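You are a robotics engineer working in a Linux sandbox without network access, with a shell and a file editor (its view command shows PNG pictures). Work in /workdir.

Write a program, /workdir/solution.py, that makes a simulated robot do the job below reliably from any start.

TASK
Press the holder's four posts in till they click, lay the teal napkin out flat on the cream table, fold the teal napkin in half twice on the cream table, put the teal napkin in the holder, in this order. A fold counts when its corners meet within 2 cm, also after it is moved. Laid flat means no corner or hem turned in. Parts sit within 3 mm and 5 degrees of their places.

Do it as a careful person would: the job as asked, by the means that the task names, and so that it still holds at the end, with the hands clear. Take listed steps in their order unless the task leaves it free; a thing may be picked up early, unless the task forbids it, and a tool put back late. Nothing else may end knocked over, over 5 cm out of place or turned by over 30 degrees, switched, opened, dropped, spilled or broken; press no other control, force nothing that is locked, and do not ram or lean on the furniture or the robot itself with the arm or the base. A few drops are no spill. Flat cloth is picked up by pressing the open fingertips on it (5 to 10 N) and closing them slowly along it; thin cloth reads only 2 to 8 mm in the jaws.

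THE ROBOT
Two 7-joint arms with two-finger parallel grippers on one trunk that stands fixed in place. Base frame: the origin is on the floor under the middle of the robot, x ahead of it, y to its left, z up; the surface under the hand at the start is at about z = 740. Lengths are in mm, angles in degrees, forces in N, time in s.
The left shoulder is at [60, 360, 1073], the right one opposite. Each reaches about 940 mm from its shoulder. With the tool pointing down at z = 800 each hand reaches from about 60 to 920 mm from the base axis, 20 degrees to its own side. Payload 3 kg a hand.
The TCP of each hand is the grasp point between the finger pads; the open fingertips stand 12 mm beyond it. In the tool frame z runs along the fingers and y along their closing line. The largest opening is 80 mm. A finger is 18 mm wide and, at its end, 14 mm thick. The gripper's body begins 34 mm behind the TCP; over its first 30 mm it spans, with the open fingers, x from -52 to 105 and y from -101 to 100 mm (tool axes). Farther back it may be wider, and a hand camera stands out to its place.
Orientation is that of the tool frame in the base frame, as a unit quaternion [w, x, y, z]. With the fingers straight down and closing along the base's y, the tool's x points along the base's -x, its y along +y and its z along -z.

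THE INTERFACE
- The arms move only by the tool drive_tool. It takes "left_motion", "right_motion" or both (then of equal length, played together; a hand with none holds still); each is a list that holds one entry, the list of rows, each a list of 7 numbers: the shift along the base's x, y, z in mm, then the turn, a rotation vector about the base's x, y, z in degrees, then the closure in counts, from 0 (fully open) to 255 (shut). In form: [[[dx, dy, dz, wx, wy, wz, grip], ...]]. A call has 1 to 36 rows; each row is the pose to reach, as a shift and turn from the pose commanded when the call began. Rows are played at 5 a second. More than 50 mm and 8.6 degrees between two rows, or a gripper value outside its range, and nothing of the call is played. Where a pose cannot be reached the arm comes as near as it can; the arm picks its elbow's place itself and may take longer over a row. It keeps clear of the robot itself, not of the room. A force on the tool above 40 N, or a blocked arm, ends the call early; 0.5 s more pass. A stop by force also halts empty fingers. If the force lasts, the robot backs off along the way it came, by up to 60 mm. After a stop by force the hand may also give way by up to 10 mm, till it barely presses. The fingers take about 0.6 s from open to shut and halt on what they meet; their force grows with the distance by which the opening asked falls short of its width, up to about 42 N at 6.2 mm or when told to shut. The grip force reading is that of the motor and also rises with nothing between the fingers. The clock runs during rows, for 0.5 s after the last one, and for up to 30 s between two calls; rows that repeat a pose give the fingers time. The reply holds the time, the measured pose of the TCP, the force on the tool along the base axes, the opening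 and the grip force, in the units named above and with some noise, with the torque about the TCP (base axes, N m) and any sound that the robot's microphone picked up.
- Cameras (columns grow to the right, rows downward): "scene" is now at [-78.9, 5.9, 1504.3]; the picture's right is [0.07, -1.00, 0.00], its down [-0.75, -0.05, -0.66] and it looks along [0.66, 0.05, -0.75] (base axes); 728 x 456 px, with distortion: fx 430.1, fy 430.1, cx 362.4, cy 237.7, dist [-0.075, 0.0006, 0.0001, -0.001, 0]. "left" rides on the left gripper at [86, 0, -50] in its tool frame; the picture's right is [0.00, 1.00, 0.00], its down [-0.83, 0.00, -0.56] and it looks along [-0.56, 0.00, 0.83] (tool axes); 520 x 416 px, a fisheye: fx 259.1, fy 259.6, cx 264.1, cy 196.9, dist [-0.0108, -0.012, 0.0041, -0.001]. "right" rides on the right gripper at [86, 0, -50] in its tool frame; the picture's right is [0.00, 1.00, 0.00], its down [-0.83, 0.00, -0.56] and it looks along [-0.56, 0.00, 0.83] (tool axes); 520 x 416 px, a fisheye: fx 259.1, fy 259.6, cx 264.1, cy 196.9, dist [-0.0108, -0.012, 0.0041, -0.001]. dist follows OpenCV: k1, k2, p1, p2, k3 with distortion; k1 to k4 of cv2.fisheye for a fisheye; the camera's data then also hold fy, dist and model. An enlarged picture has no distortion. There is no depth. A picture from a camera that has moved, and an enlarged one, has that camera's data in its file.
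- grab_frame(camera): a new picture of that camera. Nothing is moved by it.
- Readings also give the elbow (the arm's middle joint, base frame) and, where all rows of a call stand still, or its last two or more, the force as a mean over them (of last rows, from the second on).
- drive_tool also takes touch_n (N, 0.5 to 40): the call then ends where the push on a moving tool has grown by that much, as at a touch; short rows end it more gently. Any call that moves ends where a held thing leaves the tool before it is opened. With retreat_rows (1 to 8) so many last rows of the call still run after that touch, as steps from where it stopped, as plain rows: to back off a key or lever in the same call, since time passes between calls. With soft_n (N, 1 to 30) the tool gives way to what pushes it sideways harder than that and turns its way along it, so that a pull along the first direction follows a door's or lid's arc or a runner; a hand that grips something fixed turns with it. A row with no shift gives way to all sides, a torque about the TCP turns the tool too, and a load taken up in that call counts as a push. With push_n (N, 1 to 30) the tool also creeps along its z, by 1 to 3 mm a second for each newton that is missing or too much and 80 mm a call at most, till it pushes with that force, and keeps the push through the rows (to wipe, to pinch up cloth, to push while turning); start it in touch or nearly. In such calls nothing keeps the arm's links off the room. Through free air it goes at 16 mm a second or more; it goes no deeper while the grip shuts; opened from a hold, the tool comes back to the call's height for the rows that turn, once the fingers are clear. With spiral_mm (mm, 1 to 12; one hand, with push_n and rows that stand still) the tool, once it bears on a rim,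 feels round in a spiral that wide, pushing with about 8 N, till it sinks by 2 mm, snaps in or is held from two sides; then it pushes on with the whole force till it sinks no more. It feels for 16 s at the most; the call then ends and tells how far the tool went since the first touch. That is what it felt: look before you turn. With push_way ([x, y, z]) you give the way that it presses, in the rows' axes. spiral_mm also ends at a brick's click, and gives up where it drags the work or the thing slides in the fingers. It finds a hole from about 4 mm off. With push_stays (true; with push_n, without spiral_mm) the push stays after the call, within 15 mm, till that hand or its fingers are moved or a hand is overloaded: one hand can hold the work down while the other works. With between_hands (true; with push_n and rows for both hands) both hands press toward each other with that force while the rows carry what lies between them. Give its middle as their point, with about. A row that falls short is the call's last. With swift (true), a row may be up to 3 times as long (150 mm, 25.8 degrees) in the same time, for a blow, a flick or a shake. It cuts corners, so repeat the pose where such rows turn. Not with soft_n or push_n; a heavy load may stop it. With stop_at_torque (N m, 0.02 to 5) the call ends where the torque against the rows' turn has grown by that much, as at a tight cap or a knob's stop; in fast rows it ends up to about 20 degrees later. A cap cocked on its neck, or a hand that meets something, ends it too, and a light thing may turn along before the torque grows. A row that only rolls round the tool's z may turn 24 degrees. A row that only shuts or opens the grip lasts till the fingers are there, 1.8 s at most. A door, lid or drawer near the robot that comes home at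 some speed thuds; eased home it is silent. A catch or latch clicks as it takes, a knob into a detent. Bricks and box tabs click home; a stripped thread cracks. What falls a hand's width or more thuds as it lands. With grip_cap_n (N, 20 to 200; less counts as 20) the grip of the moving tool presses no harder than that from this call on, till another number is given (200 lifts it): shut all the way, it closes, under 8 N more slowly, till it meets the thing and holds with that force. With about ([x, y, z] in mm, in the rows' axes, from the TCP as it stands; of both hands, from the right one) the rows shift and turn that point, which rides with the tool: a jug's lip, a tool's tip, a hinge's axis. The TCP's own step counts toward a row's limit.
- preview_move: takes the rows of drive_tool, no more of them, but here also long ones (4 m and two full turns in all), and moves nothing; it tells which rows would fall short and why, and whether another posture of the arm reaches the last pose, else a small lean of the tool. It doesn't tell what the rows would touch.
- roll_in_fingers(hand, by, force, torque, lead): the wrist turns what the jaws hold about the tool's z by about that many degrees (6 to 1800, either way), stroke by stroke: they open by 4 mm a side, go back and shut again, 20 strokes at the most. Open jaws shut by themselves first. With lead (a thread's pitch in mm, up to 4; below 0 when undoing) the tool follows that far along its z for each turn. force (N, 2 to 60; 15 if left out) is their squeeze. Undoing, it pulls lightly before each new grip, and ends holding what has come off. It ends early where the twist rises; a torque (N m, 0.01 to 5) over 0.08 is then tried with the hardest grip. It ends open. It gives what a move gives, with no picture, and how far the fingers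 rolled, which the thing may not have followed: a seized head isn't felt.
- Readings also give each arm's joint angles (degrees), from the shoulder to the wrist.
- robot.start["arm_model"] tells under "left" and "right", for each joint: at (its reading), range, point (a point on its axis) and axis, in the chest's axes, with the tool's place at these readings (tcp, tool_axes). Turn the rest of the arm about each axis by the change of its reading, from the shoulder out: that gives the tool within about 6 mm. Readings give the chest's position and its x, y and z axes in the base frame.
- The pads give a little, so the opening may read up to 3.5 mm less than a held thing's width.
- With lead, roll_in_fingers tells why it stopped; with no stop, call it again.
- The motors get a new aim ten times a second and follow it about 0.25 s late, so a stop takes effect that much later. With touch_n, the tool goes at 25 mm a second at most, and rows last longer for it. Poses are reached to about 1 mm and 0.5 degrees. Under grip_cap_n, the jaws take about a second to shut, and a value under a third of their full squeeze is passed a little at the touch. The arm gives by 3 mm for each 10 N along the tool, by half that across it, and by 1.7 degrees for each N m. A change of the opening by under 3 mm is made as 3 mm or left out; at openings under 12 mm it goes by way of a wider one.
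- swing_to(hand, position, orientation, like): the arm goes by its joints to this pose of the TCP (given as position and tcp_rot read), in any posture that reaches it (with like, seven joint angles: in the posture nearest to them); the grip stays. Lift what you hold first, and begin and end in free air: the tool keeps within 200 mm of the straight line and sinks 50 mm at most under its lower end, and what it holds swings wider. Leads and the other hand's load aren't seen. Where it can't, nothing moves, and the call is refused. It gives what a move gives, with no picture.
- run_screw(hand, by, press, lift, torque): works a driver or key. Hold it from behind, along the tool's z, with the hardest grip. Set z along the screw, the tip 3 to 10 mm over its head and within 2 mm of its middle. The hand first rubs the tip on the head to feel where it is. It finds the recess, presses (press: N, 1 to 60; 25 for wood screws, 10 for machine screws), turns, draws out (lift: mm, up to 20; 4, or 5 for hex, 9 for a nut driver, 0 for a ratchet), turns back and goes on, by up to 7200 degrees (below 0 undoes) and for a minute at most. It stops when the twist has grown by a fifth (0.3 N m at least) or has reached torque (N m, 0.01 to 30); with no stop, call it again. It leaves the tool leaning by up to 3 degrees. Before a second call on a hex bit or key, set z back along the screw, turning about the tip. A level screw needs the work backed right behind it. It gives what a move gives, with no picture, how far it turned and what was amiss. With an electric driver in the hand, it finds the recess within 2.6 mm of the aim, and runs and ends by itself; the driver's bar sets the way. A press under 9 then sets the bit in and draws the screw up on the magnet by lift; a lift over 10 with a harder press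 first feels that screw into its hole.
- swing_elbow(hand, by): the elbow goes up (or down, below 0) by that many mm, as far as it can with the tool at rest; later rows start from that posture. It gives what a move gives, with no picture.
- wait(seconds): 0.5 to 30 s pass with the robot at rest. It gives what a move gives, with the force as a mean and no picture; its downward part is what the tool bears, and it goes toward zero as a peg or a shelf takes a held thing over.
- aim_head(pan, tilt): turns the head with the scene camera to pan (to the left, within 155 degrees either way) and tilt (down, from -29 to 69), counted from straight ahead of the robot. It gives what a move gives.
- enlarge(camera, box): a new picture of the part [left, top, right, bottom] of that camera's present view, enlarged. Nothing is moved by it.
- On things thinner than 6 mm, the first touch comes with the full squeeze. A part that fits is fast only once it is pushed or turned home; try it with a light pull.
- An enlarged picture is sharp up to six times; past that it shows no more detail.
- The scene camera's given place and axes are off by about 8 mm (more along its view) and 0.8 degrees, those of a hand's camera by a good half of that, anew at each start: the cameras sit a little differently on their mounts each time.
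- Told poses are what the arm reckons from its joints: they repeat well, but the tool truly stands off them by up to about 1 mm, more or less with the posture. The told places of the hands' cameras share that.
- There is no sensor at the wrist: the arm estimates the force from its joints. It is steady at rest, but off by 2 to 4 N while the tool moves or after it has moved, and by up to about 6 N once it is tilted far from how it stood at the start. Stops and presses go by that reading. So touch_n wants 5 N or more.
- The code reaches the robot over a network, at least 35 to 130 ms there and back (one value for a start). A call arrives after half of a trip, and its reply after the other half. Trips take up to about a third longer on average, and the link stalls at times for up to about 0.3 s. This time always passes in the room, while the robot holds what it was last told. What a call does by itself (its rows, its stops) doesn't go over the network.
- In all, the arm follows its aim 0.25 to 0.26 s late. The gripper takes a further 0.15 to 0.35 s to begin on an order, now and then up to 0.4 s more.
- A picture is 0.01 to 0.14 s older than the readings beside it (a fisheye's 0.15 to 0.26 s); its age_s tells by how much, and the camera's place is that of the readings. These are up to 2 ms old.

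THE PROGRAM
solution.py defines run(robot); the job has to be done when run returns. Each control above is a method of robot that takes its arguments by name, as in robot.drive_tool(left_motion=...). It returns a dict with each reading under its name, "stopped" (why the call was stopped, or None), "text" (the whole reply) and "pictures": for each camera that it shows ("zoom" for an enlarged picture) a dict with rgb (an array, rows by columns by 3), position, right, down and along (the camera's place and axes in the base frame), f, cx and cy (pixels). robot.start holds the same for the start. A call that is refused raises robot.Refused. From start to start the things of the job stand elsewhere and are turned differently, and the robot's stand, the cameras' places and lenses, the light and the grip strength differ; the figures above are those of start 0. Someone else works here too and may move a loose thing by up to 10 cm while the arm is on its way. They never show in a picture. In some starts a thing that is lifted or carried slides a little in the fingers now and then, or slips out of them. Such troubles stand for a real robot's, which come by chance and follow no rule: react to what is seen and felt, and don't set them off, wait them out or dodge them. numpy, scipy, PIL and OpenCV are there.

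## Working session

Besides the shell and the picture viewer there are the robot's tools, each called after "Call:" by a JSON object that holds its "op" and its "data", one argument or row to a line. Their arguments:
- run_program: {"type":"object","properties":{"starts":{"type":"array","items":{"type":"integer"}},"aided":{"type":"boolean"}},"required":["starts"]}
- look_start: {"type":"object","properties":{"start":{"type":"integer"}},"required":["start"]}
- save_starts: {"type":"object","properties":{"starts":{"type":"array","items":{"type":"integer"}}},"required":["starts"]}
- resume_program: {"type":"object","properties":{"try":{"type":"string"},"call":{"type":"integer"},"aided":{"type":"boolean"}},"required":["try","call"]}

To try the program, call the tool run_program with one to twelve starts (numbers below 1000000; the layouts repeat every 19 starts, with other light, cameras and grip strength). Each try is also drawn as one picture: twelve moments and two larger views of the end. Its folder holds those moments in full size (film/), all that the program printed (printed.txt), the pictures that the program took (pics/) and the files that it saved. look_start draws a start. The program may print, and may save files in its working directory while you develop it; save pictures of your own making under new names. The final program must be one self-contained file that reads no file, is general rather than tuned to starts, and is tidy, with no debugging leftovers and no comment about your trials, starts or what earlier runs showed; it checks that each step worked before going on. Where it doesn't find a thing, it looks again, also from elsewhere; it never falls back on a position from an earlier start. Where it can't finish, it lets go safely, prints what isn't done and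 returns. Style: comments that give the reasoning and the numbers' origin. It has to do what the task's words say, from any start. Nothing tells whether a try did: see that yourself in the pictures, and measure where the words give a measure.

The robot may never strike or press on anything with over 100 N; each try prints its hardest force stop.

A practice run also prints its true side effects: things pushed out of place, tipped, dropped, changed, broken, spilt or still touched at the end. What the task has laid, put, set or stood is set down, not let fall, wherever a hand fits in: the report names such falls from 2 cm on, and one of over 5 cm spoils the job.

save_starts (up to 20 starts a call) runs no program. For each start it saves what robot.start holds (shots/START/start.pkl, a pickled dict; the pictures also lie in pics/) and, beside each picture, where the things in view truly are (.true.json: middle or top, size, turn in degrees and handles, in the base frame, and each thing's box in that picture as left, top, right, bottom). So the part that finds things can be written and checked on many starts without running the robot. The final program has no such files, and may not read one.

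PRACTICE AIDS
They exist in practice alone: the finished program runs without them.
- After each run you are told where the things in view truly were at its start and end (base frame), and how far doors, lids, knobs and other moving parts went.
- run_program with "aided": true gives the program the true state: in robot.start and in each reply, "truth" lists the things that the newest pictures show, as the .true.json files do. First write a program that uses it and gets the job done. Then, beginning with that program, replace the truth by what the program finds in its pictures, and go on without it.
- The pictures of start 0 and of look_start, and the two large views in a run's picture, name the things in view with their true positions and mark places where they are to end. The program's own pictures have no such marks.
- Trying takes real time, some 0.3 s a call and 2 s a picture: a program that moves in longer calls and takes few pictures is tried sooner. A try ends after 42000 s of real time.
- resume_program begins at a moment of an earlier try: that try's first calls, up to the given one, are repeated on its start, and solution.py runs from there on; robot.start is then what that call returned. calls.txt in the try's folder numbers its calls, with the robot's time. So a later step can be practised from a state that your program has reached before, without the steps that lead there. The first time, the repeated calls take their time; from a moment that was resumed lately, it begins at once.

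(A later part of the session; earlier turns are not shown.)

View /workdir/v/a.png

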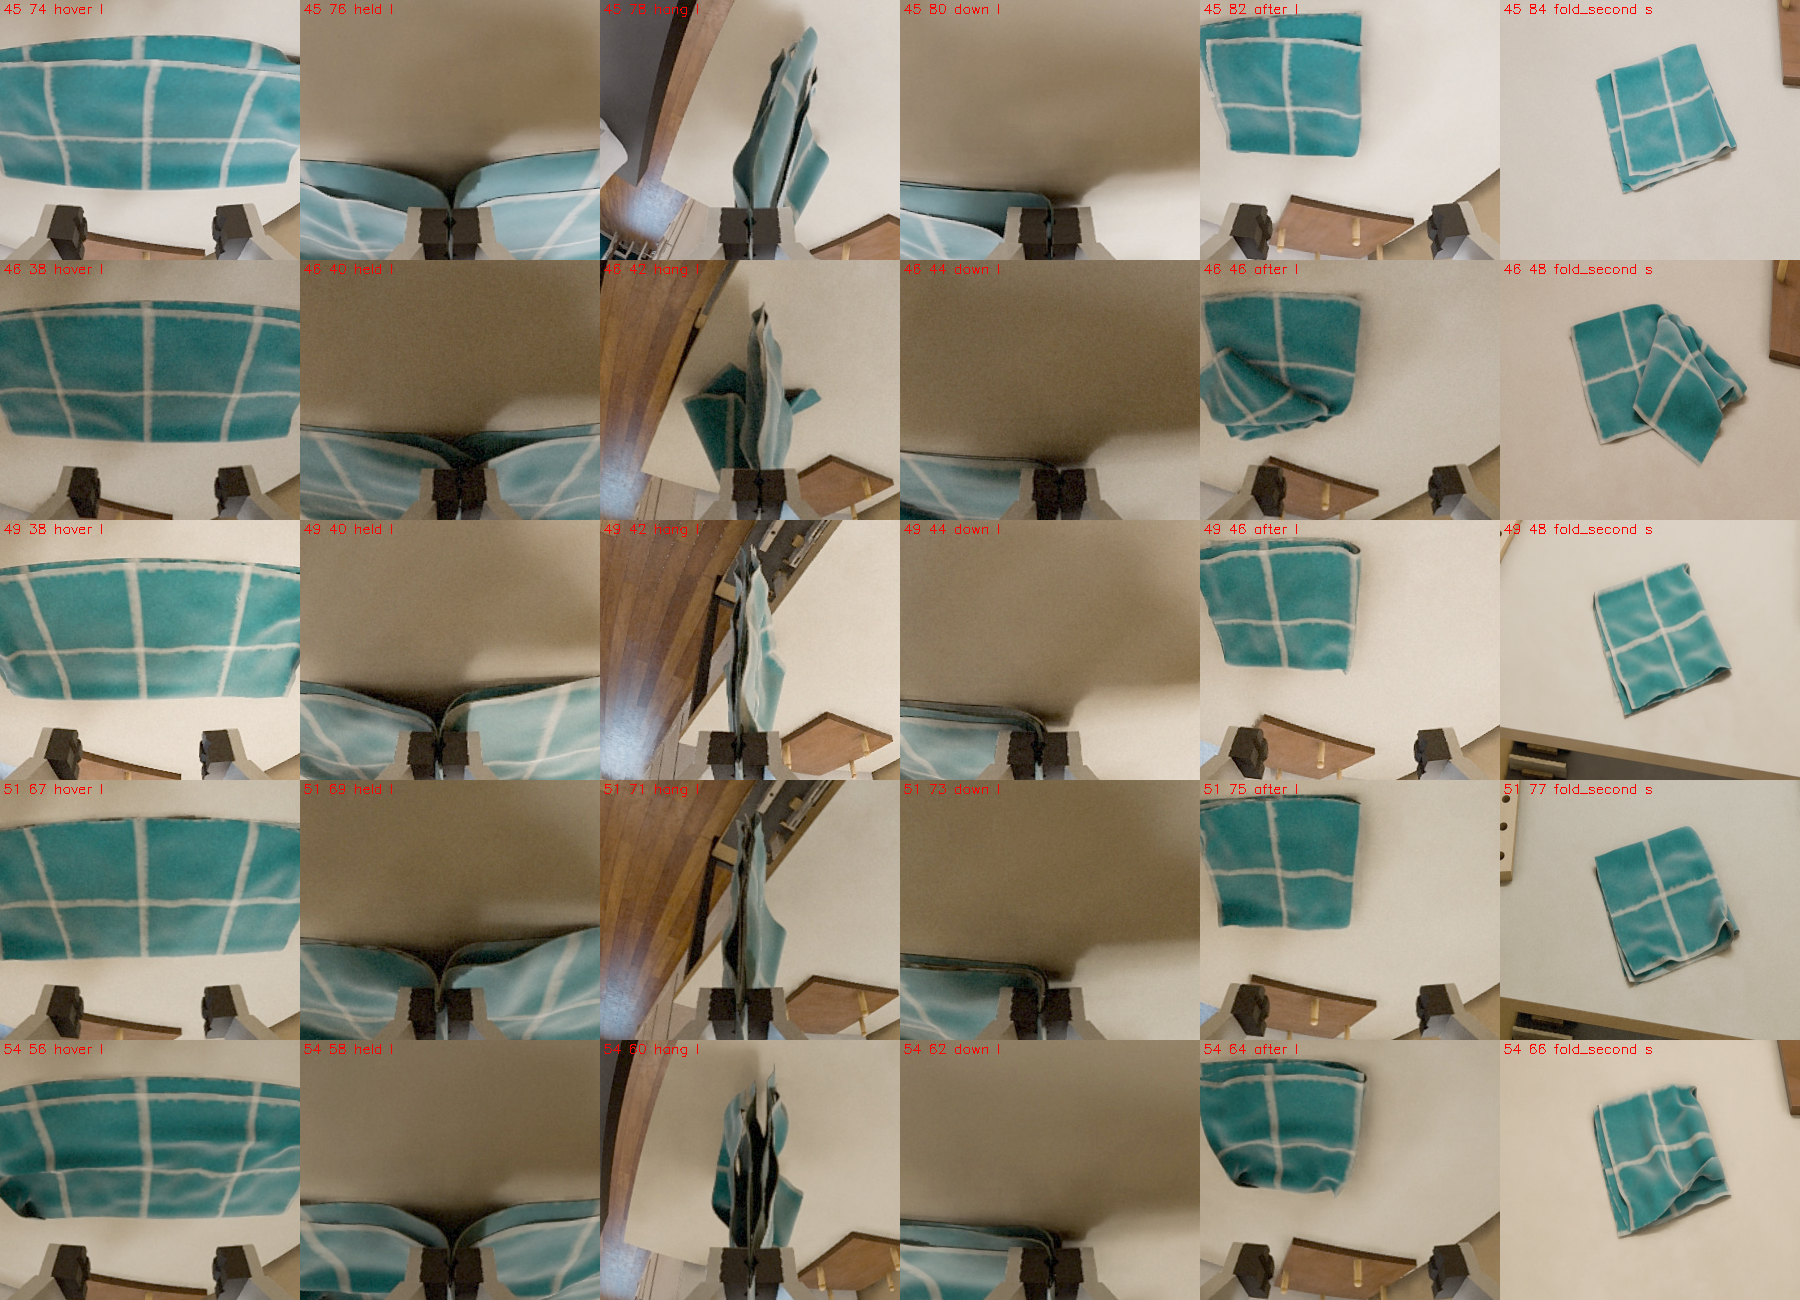

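```bash
cd /workdir && wc -l src/*.py && cat src/a_core.py
```

```text
   381 src/a_core.py
   296 src/b_vision.py
    63 src/base0.py
    29 src/build.py
   313 src/c_room.py
   464 src/d_posts.py
    34 src/dev.py
   171 src/e_shape.py
   361 src/f_cloth.py
   473 src/g_napkin.py
    19 src/h_main.py
    13 src/layouts.py
    28 src/sheet.py
    26 src/x1.py
    31 src/x2.py
     8 src/x3.py
    24 src/x4.py
   202 src/x5.py
     0 src/z0.py
    15 src/z1.py
    24 src/z10.py
    17 src/z11.py
     8 src/z12.py
     5 src/z13.py
     3 src/z14.py
    36 src/z15.py
    29 src/z16.py
    10 src/z17.py
     3 src/z18.py
     4 src/z19.py
    93 src/z2.py
    27 src/z20.py
    55 src/z21.py
   110 src/z22.py
    61 src/z23.py
    66 src/z24.py
    73 src/z25.py
    66 src/z26.py
    65 src/z27.py
    18 src/z28.py
    59 src/z29.py
    74 src/z3.py
    76 src/z30.py
    33 src/z31.py
    45 src/z32.py
    72 src/z33.py
    75 src/z34.py
    99 src/z35.py
   111 src/z36.py
    28 src/z37.py
    40 src/z38.py
   122 src/z39.py
    47 src/z4.py
     7 src/z40.py
    15 src/z41.py
    16 src/z42.py
    17 src/z43.py
    12 src/z44.py
    21 src/z45.py
    63 src/z5.py
    53 src/z6.py
    45 src/z6h.py
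    55 src/z7.py
     3 src/z8.py
    19 src/z9.py
   205 src/z99.py
    14 src/zcom.py
    54 src/zdev.py
  5204 total
import itertools
import math

import cv2
import numpy as np
from scipy import ndimage, optimize, spatial, stats
from scipy.spatial.transform import Rotation
import time, pickle, json  # DEV
np.set_printoptions(precision=1, suppress=True, linewidth=200)  # DEV
CAP = 1e9  # DEV
def log(*a): open("log.txt", "a").write(" ".join(str(x) for x in a) + "\n")  # DEV

# Lengths are in mm, angles in degrees, forces in N; places are in the base frame.

# ---- The robot, from its description ----
HANDS = ("left", "right")
OTHER = {"left": "right", "right": "left"}
SIDE = {"left": 1.0, "right": -1.0}
SHOULDER = {"left": np.array([60.0, 360.0, 1073.0]), "right": np.array([60.0, -360.0, 1073.0])}
DOWN = np.diag([-1.0, 1.0, -1.0])   # fingers down, hand camera toward the robot
UP = np.array([0.0, 0.0, 1.0])
FULL_OPEN = 80.0
TIP = 12.0                          # the fingertips stand this far beyond the TCP
FINGER = (18.0, 14.0)               # a fingertip's width and thickness
WRIST_BACK, WRIST_OFF = 207.0, 88.0  # the wrist's middle from the TCP (arm model)
UPPER_ARM, FOREARM = 327.0, 393.0   # (arm model)
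ELBOW_MAX_Y = 388.0                 # the elbow bulges by 95 mm, and the wall on the left may stand at 515
ARM_MAX, ARM_MIN = 690.0, 245.0     # shoulder to wrist: 719 stretched, 225 folded, less a margin
ROLL_RANGE = {"left": (-195.0, 105.0), "right": (-105.0, 195.0)}  # last joint, less 14 degrees
MAX_ROWS = 36

TABLE_Z = 740.0


class Trouble(Exception):
    """A step has failed in a way that trying again does not mend."""


# ---- Geometry ----

def unit(v):
    v = np.asarray(v, float)
    return v / max(np.linalg.norm(v), 1e-9)


def heading(deg):
    """The level unit vector at that angle from the base's x."""
    return np.array([math.cos(math.radians(deg)), math.sin(math.radians(deg))])


def angle_of(v):
    return math.degrees(math.atan2(v[1], v[0]))


def wrap(deg, period=360.0):
    return (deg + period / 2) % period - period / 2


def left_of(v):
    return np.array([-v[1], v[0]])


def at(xy, z):
    return np.array([xy[0], xy[1], z], float)


def dist(a, b):
    return float(np.linalg.norm(np.asarray(a, float) - np.asarray(b, float)))


def placed(points, pose):
    """Points of a thing's own plane in the base frame; its pose is (x, y, angle)."""
    u = heading(pose[2])
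    return np.asarray(pose[:2]) + np.asarray(points, float) @ np.array([u, left_of(u)])


def own_places(points, pose):
    """The other way round: places of the base frame in a thing's own plane."""
    return placed(np.asarray(points)[..., :2] - pose[:2], (0, 0, -pose[2]))


def rectangle(length, width):
    return np.array([[-1, -1], [1, -1], [1, 1], [-1, 1]]) * [length / 2, width / 2]


class Pose:
    """A tool pose: the TCP, a yaw about the vertical and a lean.

    At yaw 0 the hand camera looks along +x and the jaws close along y. The
    lean is a level vector: the fingers point that way by its length in degrees.
    Blending these numbers never winds the wrist the long way round.
    """

    def __init__(self, p, yaw=0.0, lean=(0.0, 0.0)):
        self.p, self.yaw, self.lean = np.array(p, float), float(yaw), np.array(lean, float)

    @property
    def rot(self):
        swing, turn = (cv2.Rodrigues(np.radians(v))[0] for v in ([self.lean[1], -self.lean[0], 0], [0, 0, self.yaw]))
        return swing @ turn @ DOWN

    def moved(self, shift):
        return Pose(self.p + shift, self.yaw, self.lean)

    @property
    def tilt(self):
        return float(self.lean @ heading(self.yaw))

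    def at_height(self, z):
        return Pose(at(self.p, z), self.yaw, self.lean)

    def blend(self, other, t):
        return Pose(self.p + t * (other.p - self.p), self.yaw + t * (other.yaw - self.yaw),
                    self.lean + t * (other.lean - self.lean))
    def __repr__(self): return f"<{self.p} yaw {self.yaw:.0f} lean {self.lean}>"  # DEV


def tilted(p, yaw, tilt):
    """A pose tilted about the jaws' closing line, so both fingertips stay level; above 0 the camera dips."""
    return Pose(p, yaw, tilt * heading(yaw))


def dip(tilt):
    """How far under the TCP a tilted finger's lowest edge lies."""
    return TIP * math.cos(math.radians(tilt)) + FINGER[0] / 2 * math.sin(math.radians(abs(tilt)))


def bearing(hand, p):
    """The direction from that hand's shoulder to a place."""
    return angle_of(np.asarray(p)[:2] - SHOULDER[hand][:2])


def wrist_of(hand, pose):
    z = pose.rot[:, 2]
    flange = pose.p - WRIST_BACK * z
    # The wrist's middle lies beside the tool's axis, toward the forearm, which comes from above.
    back = SHOULDER[hand] + 150.0 * UP - flange
    return flange + WRIST_OFF * unit(back - (back @ z) * z)


def elbow_of(hand, wrist):
    """The elbow stands in the arm's upright plane; a hand drawn in sends it back and outward."""
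    arm = wrist - SHOULDER[hand]
    length = np.linalg.norm(arm)
    rise = math.asin(arm[2] / length) + math.acos((UPPER_ARM ** 2 + length ** 2 - FOREARM ** 2) / (2 * UPPER_ARM * length))
    return SHOULDER[hand] + UPPER_ARM * at(math.cos(rise) * unit(arm[:2]), math.sin(rise))


def reaches(hand, pose, spare=0.0):
    """Whether the arm gets there with its last joint in range and its elbow off the wall on the left."""
    wrist, (low, high) = wrist_of(hand, pose), ROLL_RANGE[hand]
    if not (ARM_MIN + spare <= dist(wrist, SHOULDER[hand]) <= ARM_MAX - spare and low <= pose.yaw - bearing(hand, pose.p) <= high):
        return False
    # With the hand high and drawn in, the arm also swivels its elbow outward, by up to 50 mm.
    return hand == "right" or (elbow_of(hand, wrist)[1] < max(ELBOW_MAX_Y, wrist[1])
                               and dist(pose.p[:2], SHOULDER[hand][:2]) > np.interp(pose.p[2], (880, 900, 1000), (0, 300, 360)))


def wrist_bend(hand, pose):
    """The angle between forearm and fingers at a pose within reach."""
    wrist = wrist_of(hand, pose)
    return math.degrees(math.acos(unit(wrist - elbow_of(hand, wrist)) @ pose.rot[:, 2]))


# ---- Cameras ----

class View:
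    """A picture with its camera's place, corrected by a mount error (turn, shift in its axes)."""

    def __init__(self, picture, error=np.zeros(6)):
        self.picture, self.rgb = picture, picture["rgb"]
        told = np.array([picture["right"], picture["down"], picture["along"]], float).T
        told = Rotation.from_matrix(told).as_matrix()
        self.axes = told @ Rotation.from_rotvec(error[:3], degrees=True).as_matrix()
        self.eye = np.asarray(picture["position"], float) + told @ error[3:]
        self.focal = np.array([picture["f"], picture.get("fy", picture["f"])])
        self.middle = np.array([picture["cx"], picture["cy"]])
        self.size = np.array(self.rgb.shape[1::-1])

    def project(self, points):
        """The pixels of points (any shape ending in 3)."""
        c = (np.asarray(points, float) - self.eye) @ self.axes
        k, model = self.picture.get("dist"), self.picture.get("model")
        if model == "fisheye":
            r = np.maximum(np.hypot(c[..., 0], c[..., 1]), 1e-9)
            t = np.arctan2(r, c[..., 2])
            bent = t * (1 + k[0] * t ** 2 + k[1] * t ** 4 + k[2] * t ** 6 + k[3] * t ** 8)
            xy = c[..., :2] * (np.where(t < 1.5, bent, 9.0) / r)[..., None]
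        else:
            xy = c[..., :2] / np.maximum(c[..., 2:], 1.0)
            if model == "radial":
                x, y = np.clip(xy[..., 0], -1.5, 1.5), np.clip(xy[..., 1], -1.5, 1.5)
                r2 = x * x + y * y
                gain = 1 + k[0] * r2 + k[1] * r2 ** 2 + k[4] * r2 ** 3
                xy = np.stack([x * gain + 2 * k[2] * x * y + k[3] * (r2 + 2 * x * x),
                               y * gain + k[2] * (r2 + 2 * y * y) + 2 * k[3] * x * y], -1)
        return xy * self.focal + self.middle

    def rays(self, pixels):
        """Unit directions in the base frame through pixels (n by 2)."""
        xy = (np.asarray(pixels, float).reshape(-1, 1, 2) - self.middle) / self.focal
        k, model = self.picture.get("dist"), self.picture.get("model")
        if model == "fisheye":
            xy = cv2.fisheye.undistortPoints(xy, np.eye(3), np.asarray(k, float))
        elif model == "radial":
            xy = cv2.undistortPoints(xy, np.eye(3), np.asarray(k, float))
        d = np.c_[xy.reshape(-1, 2), np.ones(len(xy))] @ self.axes.T
        return d / np.linalg.norm(d, axis=1, keepdims=True)

    def on_level(self, pixels, z):
        """Where the rays through pixels meet the level plane at height z (n by 2)."""
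        d = self.rays(pixels)
        return (self.eye + d * ((z - self.eye[2]) / np.minimum(d[:, 2], -1e-3))[:, None])[:, :2]

    def sample(self, points, image=None):
        """The picture's values at points (rows by columns by 3); 0 outside the picture."""
        uv = self.project(points).astype(np.float32)
        return cv2.remap(self.rgb if image is None else image, uv[..., 0], uv[..., 1], cv2.INTER_LINEAR)


class Chart:
    """A level map seen from above, with x up and y to the left, `step` mm to a cell."""

    def __init__(self, centre, half, step):
        self.step = step
        self.origin = np.asarray(centre[:2], float) + half
        self.shape = tuple(np.round(np.ones(2) * 2 * half / step).astype(int) + 1)

    def places(self, cells):
        return self.origin - np.asarray(cells, float)[..., ::-1] * self.step

    def cells(self, places):
        """(column, row) of places."""
        return ((self.origin - np.asarray(places, float)[..., :2]) / self.step)[..., ::-1]

    def grid(self, z):
        rows, cols = np.indices(self.shape)
        return np.dstack([self.places(np.dstack([cols, rows])), np.full(self.shape, float(z))])

    def mask(self, polygon):
        out = np.zeros(self.shape, np.uint8)
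        cv2.fillPoly(out, [np.round(self.cells(polygon) * 16).astype(np.int32)], 1, shift=4)
        return out > 0


# ---- The robot's calls ----

class Rig:
    """Keeps the latest readings and turns poses into rows."""

    def __init__(self, robot):
        self.robot = robot
        self.now = dict(robot.start)
        self.opening = {h: self.width(h) if self.width(h) > 16 else 0.0 for h in HANDS}
        self.mount = {c: np.zeros(6) for c in ("scene",) + HANDS}
        self.clicks = 0

    def note(self, reply):
        self.now.update(reply)
        self.clicks += "snap" in str(reply.get("heard"))
        if reply.get("heard"): log("      heard", reply["heard"], self.now["time_s"])  # DEV
        if self.now["left_elbow"][1] > 410: log("      ELBOW", self.now["left_elbow"], self.pose("left"), self.now["left_joint angles"])  # DEV
        if self.now["time_s"] > CAP: raise SystemError("cap")  # DEV
        return reply

    def width(self, hand):
        return self.now[hand + "_width"]

    def force(self, hand):
        return np.array(self.now[hand + "_wrist_force"], float)

    def rot(self, hand):
        w, x, y, z = self.now[hand + "_tcp_rot"]
        return Rotation.from_quat([x, y, z, w]).as_matrix()

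    def pose(self, hand):
        rot, p = self.rot(hand), self.now[hand + "_position"]
        z = rot[:, 2]
        lean = unit(z[:2]) * math.degrees(math.acos(np.clip(-z[2], -1, 1)))
        yaw = angle_of((Pose(p, 0.0, lean).rot @ DOWN).T @ -rot[:, 0])
        middle = bearing(hand, p) + np.mean(ROLL_RANGE[hand])
        return Pose(p, middle + wrap(yaw - middle), lean)

    @staticmethod
    def rows(start, steps):
        """The rows for [(pose, opening), ...] from a start; their turns run on past half a turn."""
        rows, last = [], np.zeros(3)
        for pose, opening in steps:
            turn = Rotation.from_matrix(pose.rot @ start.rot.T).as_rotvec(degrees=True)
            last = min(turn, turn - 360 * unit(turn), key=lambda option: dist(option, last))
            rows.append([*map(float, pose.p - start.p), *map(float, last),
                         int(np.clip(round(255 * (1 - opening / FULL_OPEN)), 0, 255))])
        return rows

    def can_follow(self, way):
        """Whether the robot's own preview finds a list of {hand: pose} within reach and clear of itself."""
        motions = {hand + "_motion": [self.rows(self.pose(hand), [(poses[hand], 0) for poses in way])]
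                   for hand in way[0]}
        try:
            text = self.robot.preview_move(**motions)["text"]
        except self.robot.Refused:
            log("      preview refused")  # DEV
            return False
        if "fall short" in text: log("      preview", text.replace("\n", " | ")[:200])  # DEV
        return "fall short" not in text

    def play(self, steps, **options):
        """Plays {hand: [(pose, opening), ...]}; a stop ends it."""
        starts = {hand: self.pose(hand) for hand in steps}
        for first in range(0, len(next(iter(steps.values()))), MAX_ROWS):
            motions = {}
            for hand in steps:
                part = steps[hand][first:first + MAX_ROWS]
                motions[hand + "_motion"] = [self.rows(starts[hand], part)]
                starts[hand], self.opening[hand] = part[-1]
            reply = self.note(self.robot.drive_tool(**motions, **options))
            if reply["stopped"]:
                log("      stop:", reply["stopped"][:110], {h: self.pose(h) for h in steps})  # DEV
                break
        return reply

    def follow(self, ways, speed=200.0, opening=None, rest=0, **options):
        """Takes the hands through {hand: [poses]} together, starting and ending gently."""
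        ways = {h: [self.pose(h)] + list(w) for h, w in ways.items()}
        legs = len(next(iter(ways.values()))) - 1
        # Each leg's length in rows: five rows a second, at most 45 mm and 7.5 degrees a row.
        spans = [max(max(dist(w[i].p, w[i + 1].p) / min(speed / 5, 45.0),
                         math.hypot(w[i + 1].yaw - w[i].yaw, dist(w[i].lean, w[i + 1].lean)) / 7.0, 1e-3)
                     for w in ways.values()) for i in range(legs)]
        marks = np.r_[0.0, np.cumsum(spans)]
        count = math.ceil(marks[-1]) + (1 if marks[-1] > 1.5 else 0)
        steps = np.ones(count)
        steps[[0, -1]] = 0.5
        times = np.interp(np.cumsum(steps) / steps.sum() * marks[-1], marks, np.arange(legs + 1))
        rows = {}
        for hand, way in ways.items():
            gap = self.opening[hand] if opening is None else opening
            poses = [way[min(int(t), legs - 1)].blend(way[min(int(t), legs - 1) + 1], t - min(int(t), legs - 1))
                     for t in times]
            rows[hand] = [(pose, gap) for pose in poses + poses[-1:] * rest]
        return self.play(rows, **options)

    def go(self, goals, **options):
        return self.follow({h: [pose] for h, pose in goals.items()}, **options)

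    def set_jaws(self, hands, opening, rows=1, rest=2, **options):
        """Takes the jaws to that opening in so many rows, with the hands at rest."""
        return self.play({h: [(self.pose(h), w) for w in [*np.linspace(self.opening[h], opening, rows + 1)[1:]] + [opening] * rest]
                          for h in hands}, **options)

    def swing(self, hand, pose, joints):
        """Goes to a pose by the joints, to the posture nearest to those angles; by rows if that is refused."""
        x, y, z, w = map(float, Rotation.from_matrix(pose.rot).as_quat())
        try:
            self.note(self.robot.swing_to(hand=hand, position=pose.p.tolist(), orientation=[w, x, y, z],
                                          like=[float(angle) for angle in joints]))
        except self.robot.Refused:
            log("      swing refused")  # DEV
            self.go({hand: pose})

    def wait(self, seconds):
        return self.note(self.robot.wait(seconds=seconds))

    def look(self, camera):
        picture = self.note(self.robot.grab_frame(camera=camera))["pictures"][camera]
        return View(picture, self.mount[camera])

    def enlarge(self, view, points):
        """The part of the head's present view that holds these points, enlarged."""
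        pixels = view.project(points)
        box = np.r_[np.maximum(pixels.min(0), 0), np.minimum(pixels.max(0), view.size - 1)]
        reply = self.note(self.robot.enlarge(camera="scene", box=[int(v) for v in box]))
        return View(reply["pictures"]["zoom"], self.mount["scene"])
# DEV<


def devtruth(rig, name):
    t = rig.now.get("truth") or []
    t = t["things"] if isinstance(t, dict) else t
    return [(x.get("centre"), x.get("tilt"), x.get("yaw")) if "own_corners" not in x else (np.array(x["own_corners"]).astype(int).tolist(), x["lies_open"], x["top_z"]) for x in t if x["name"] == name]
# DEV>
```

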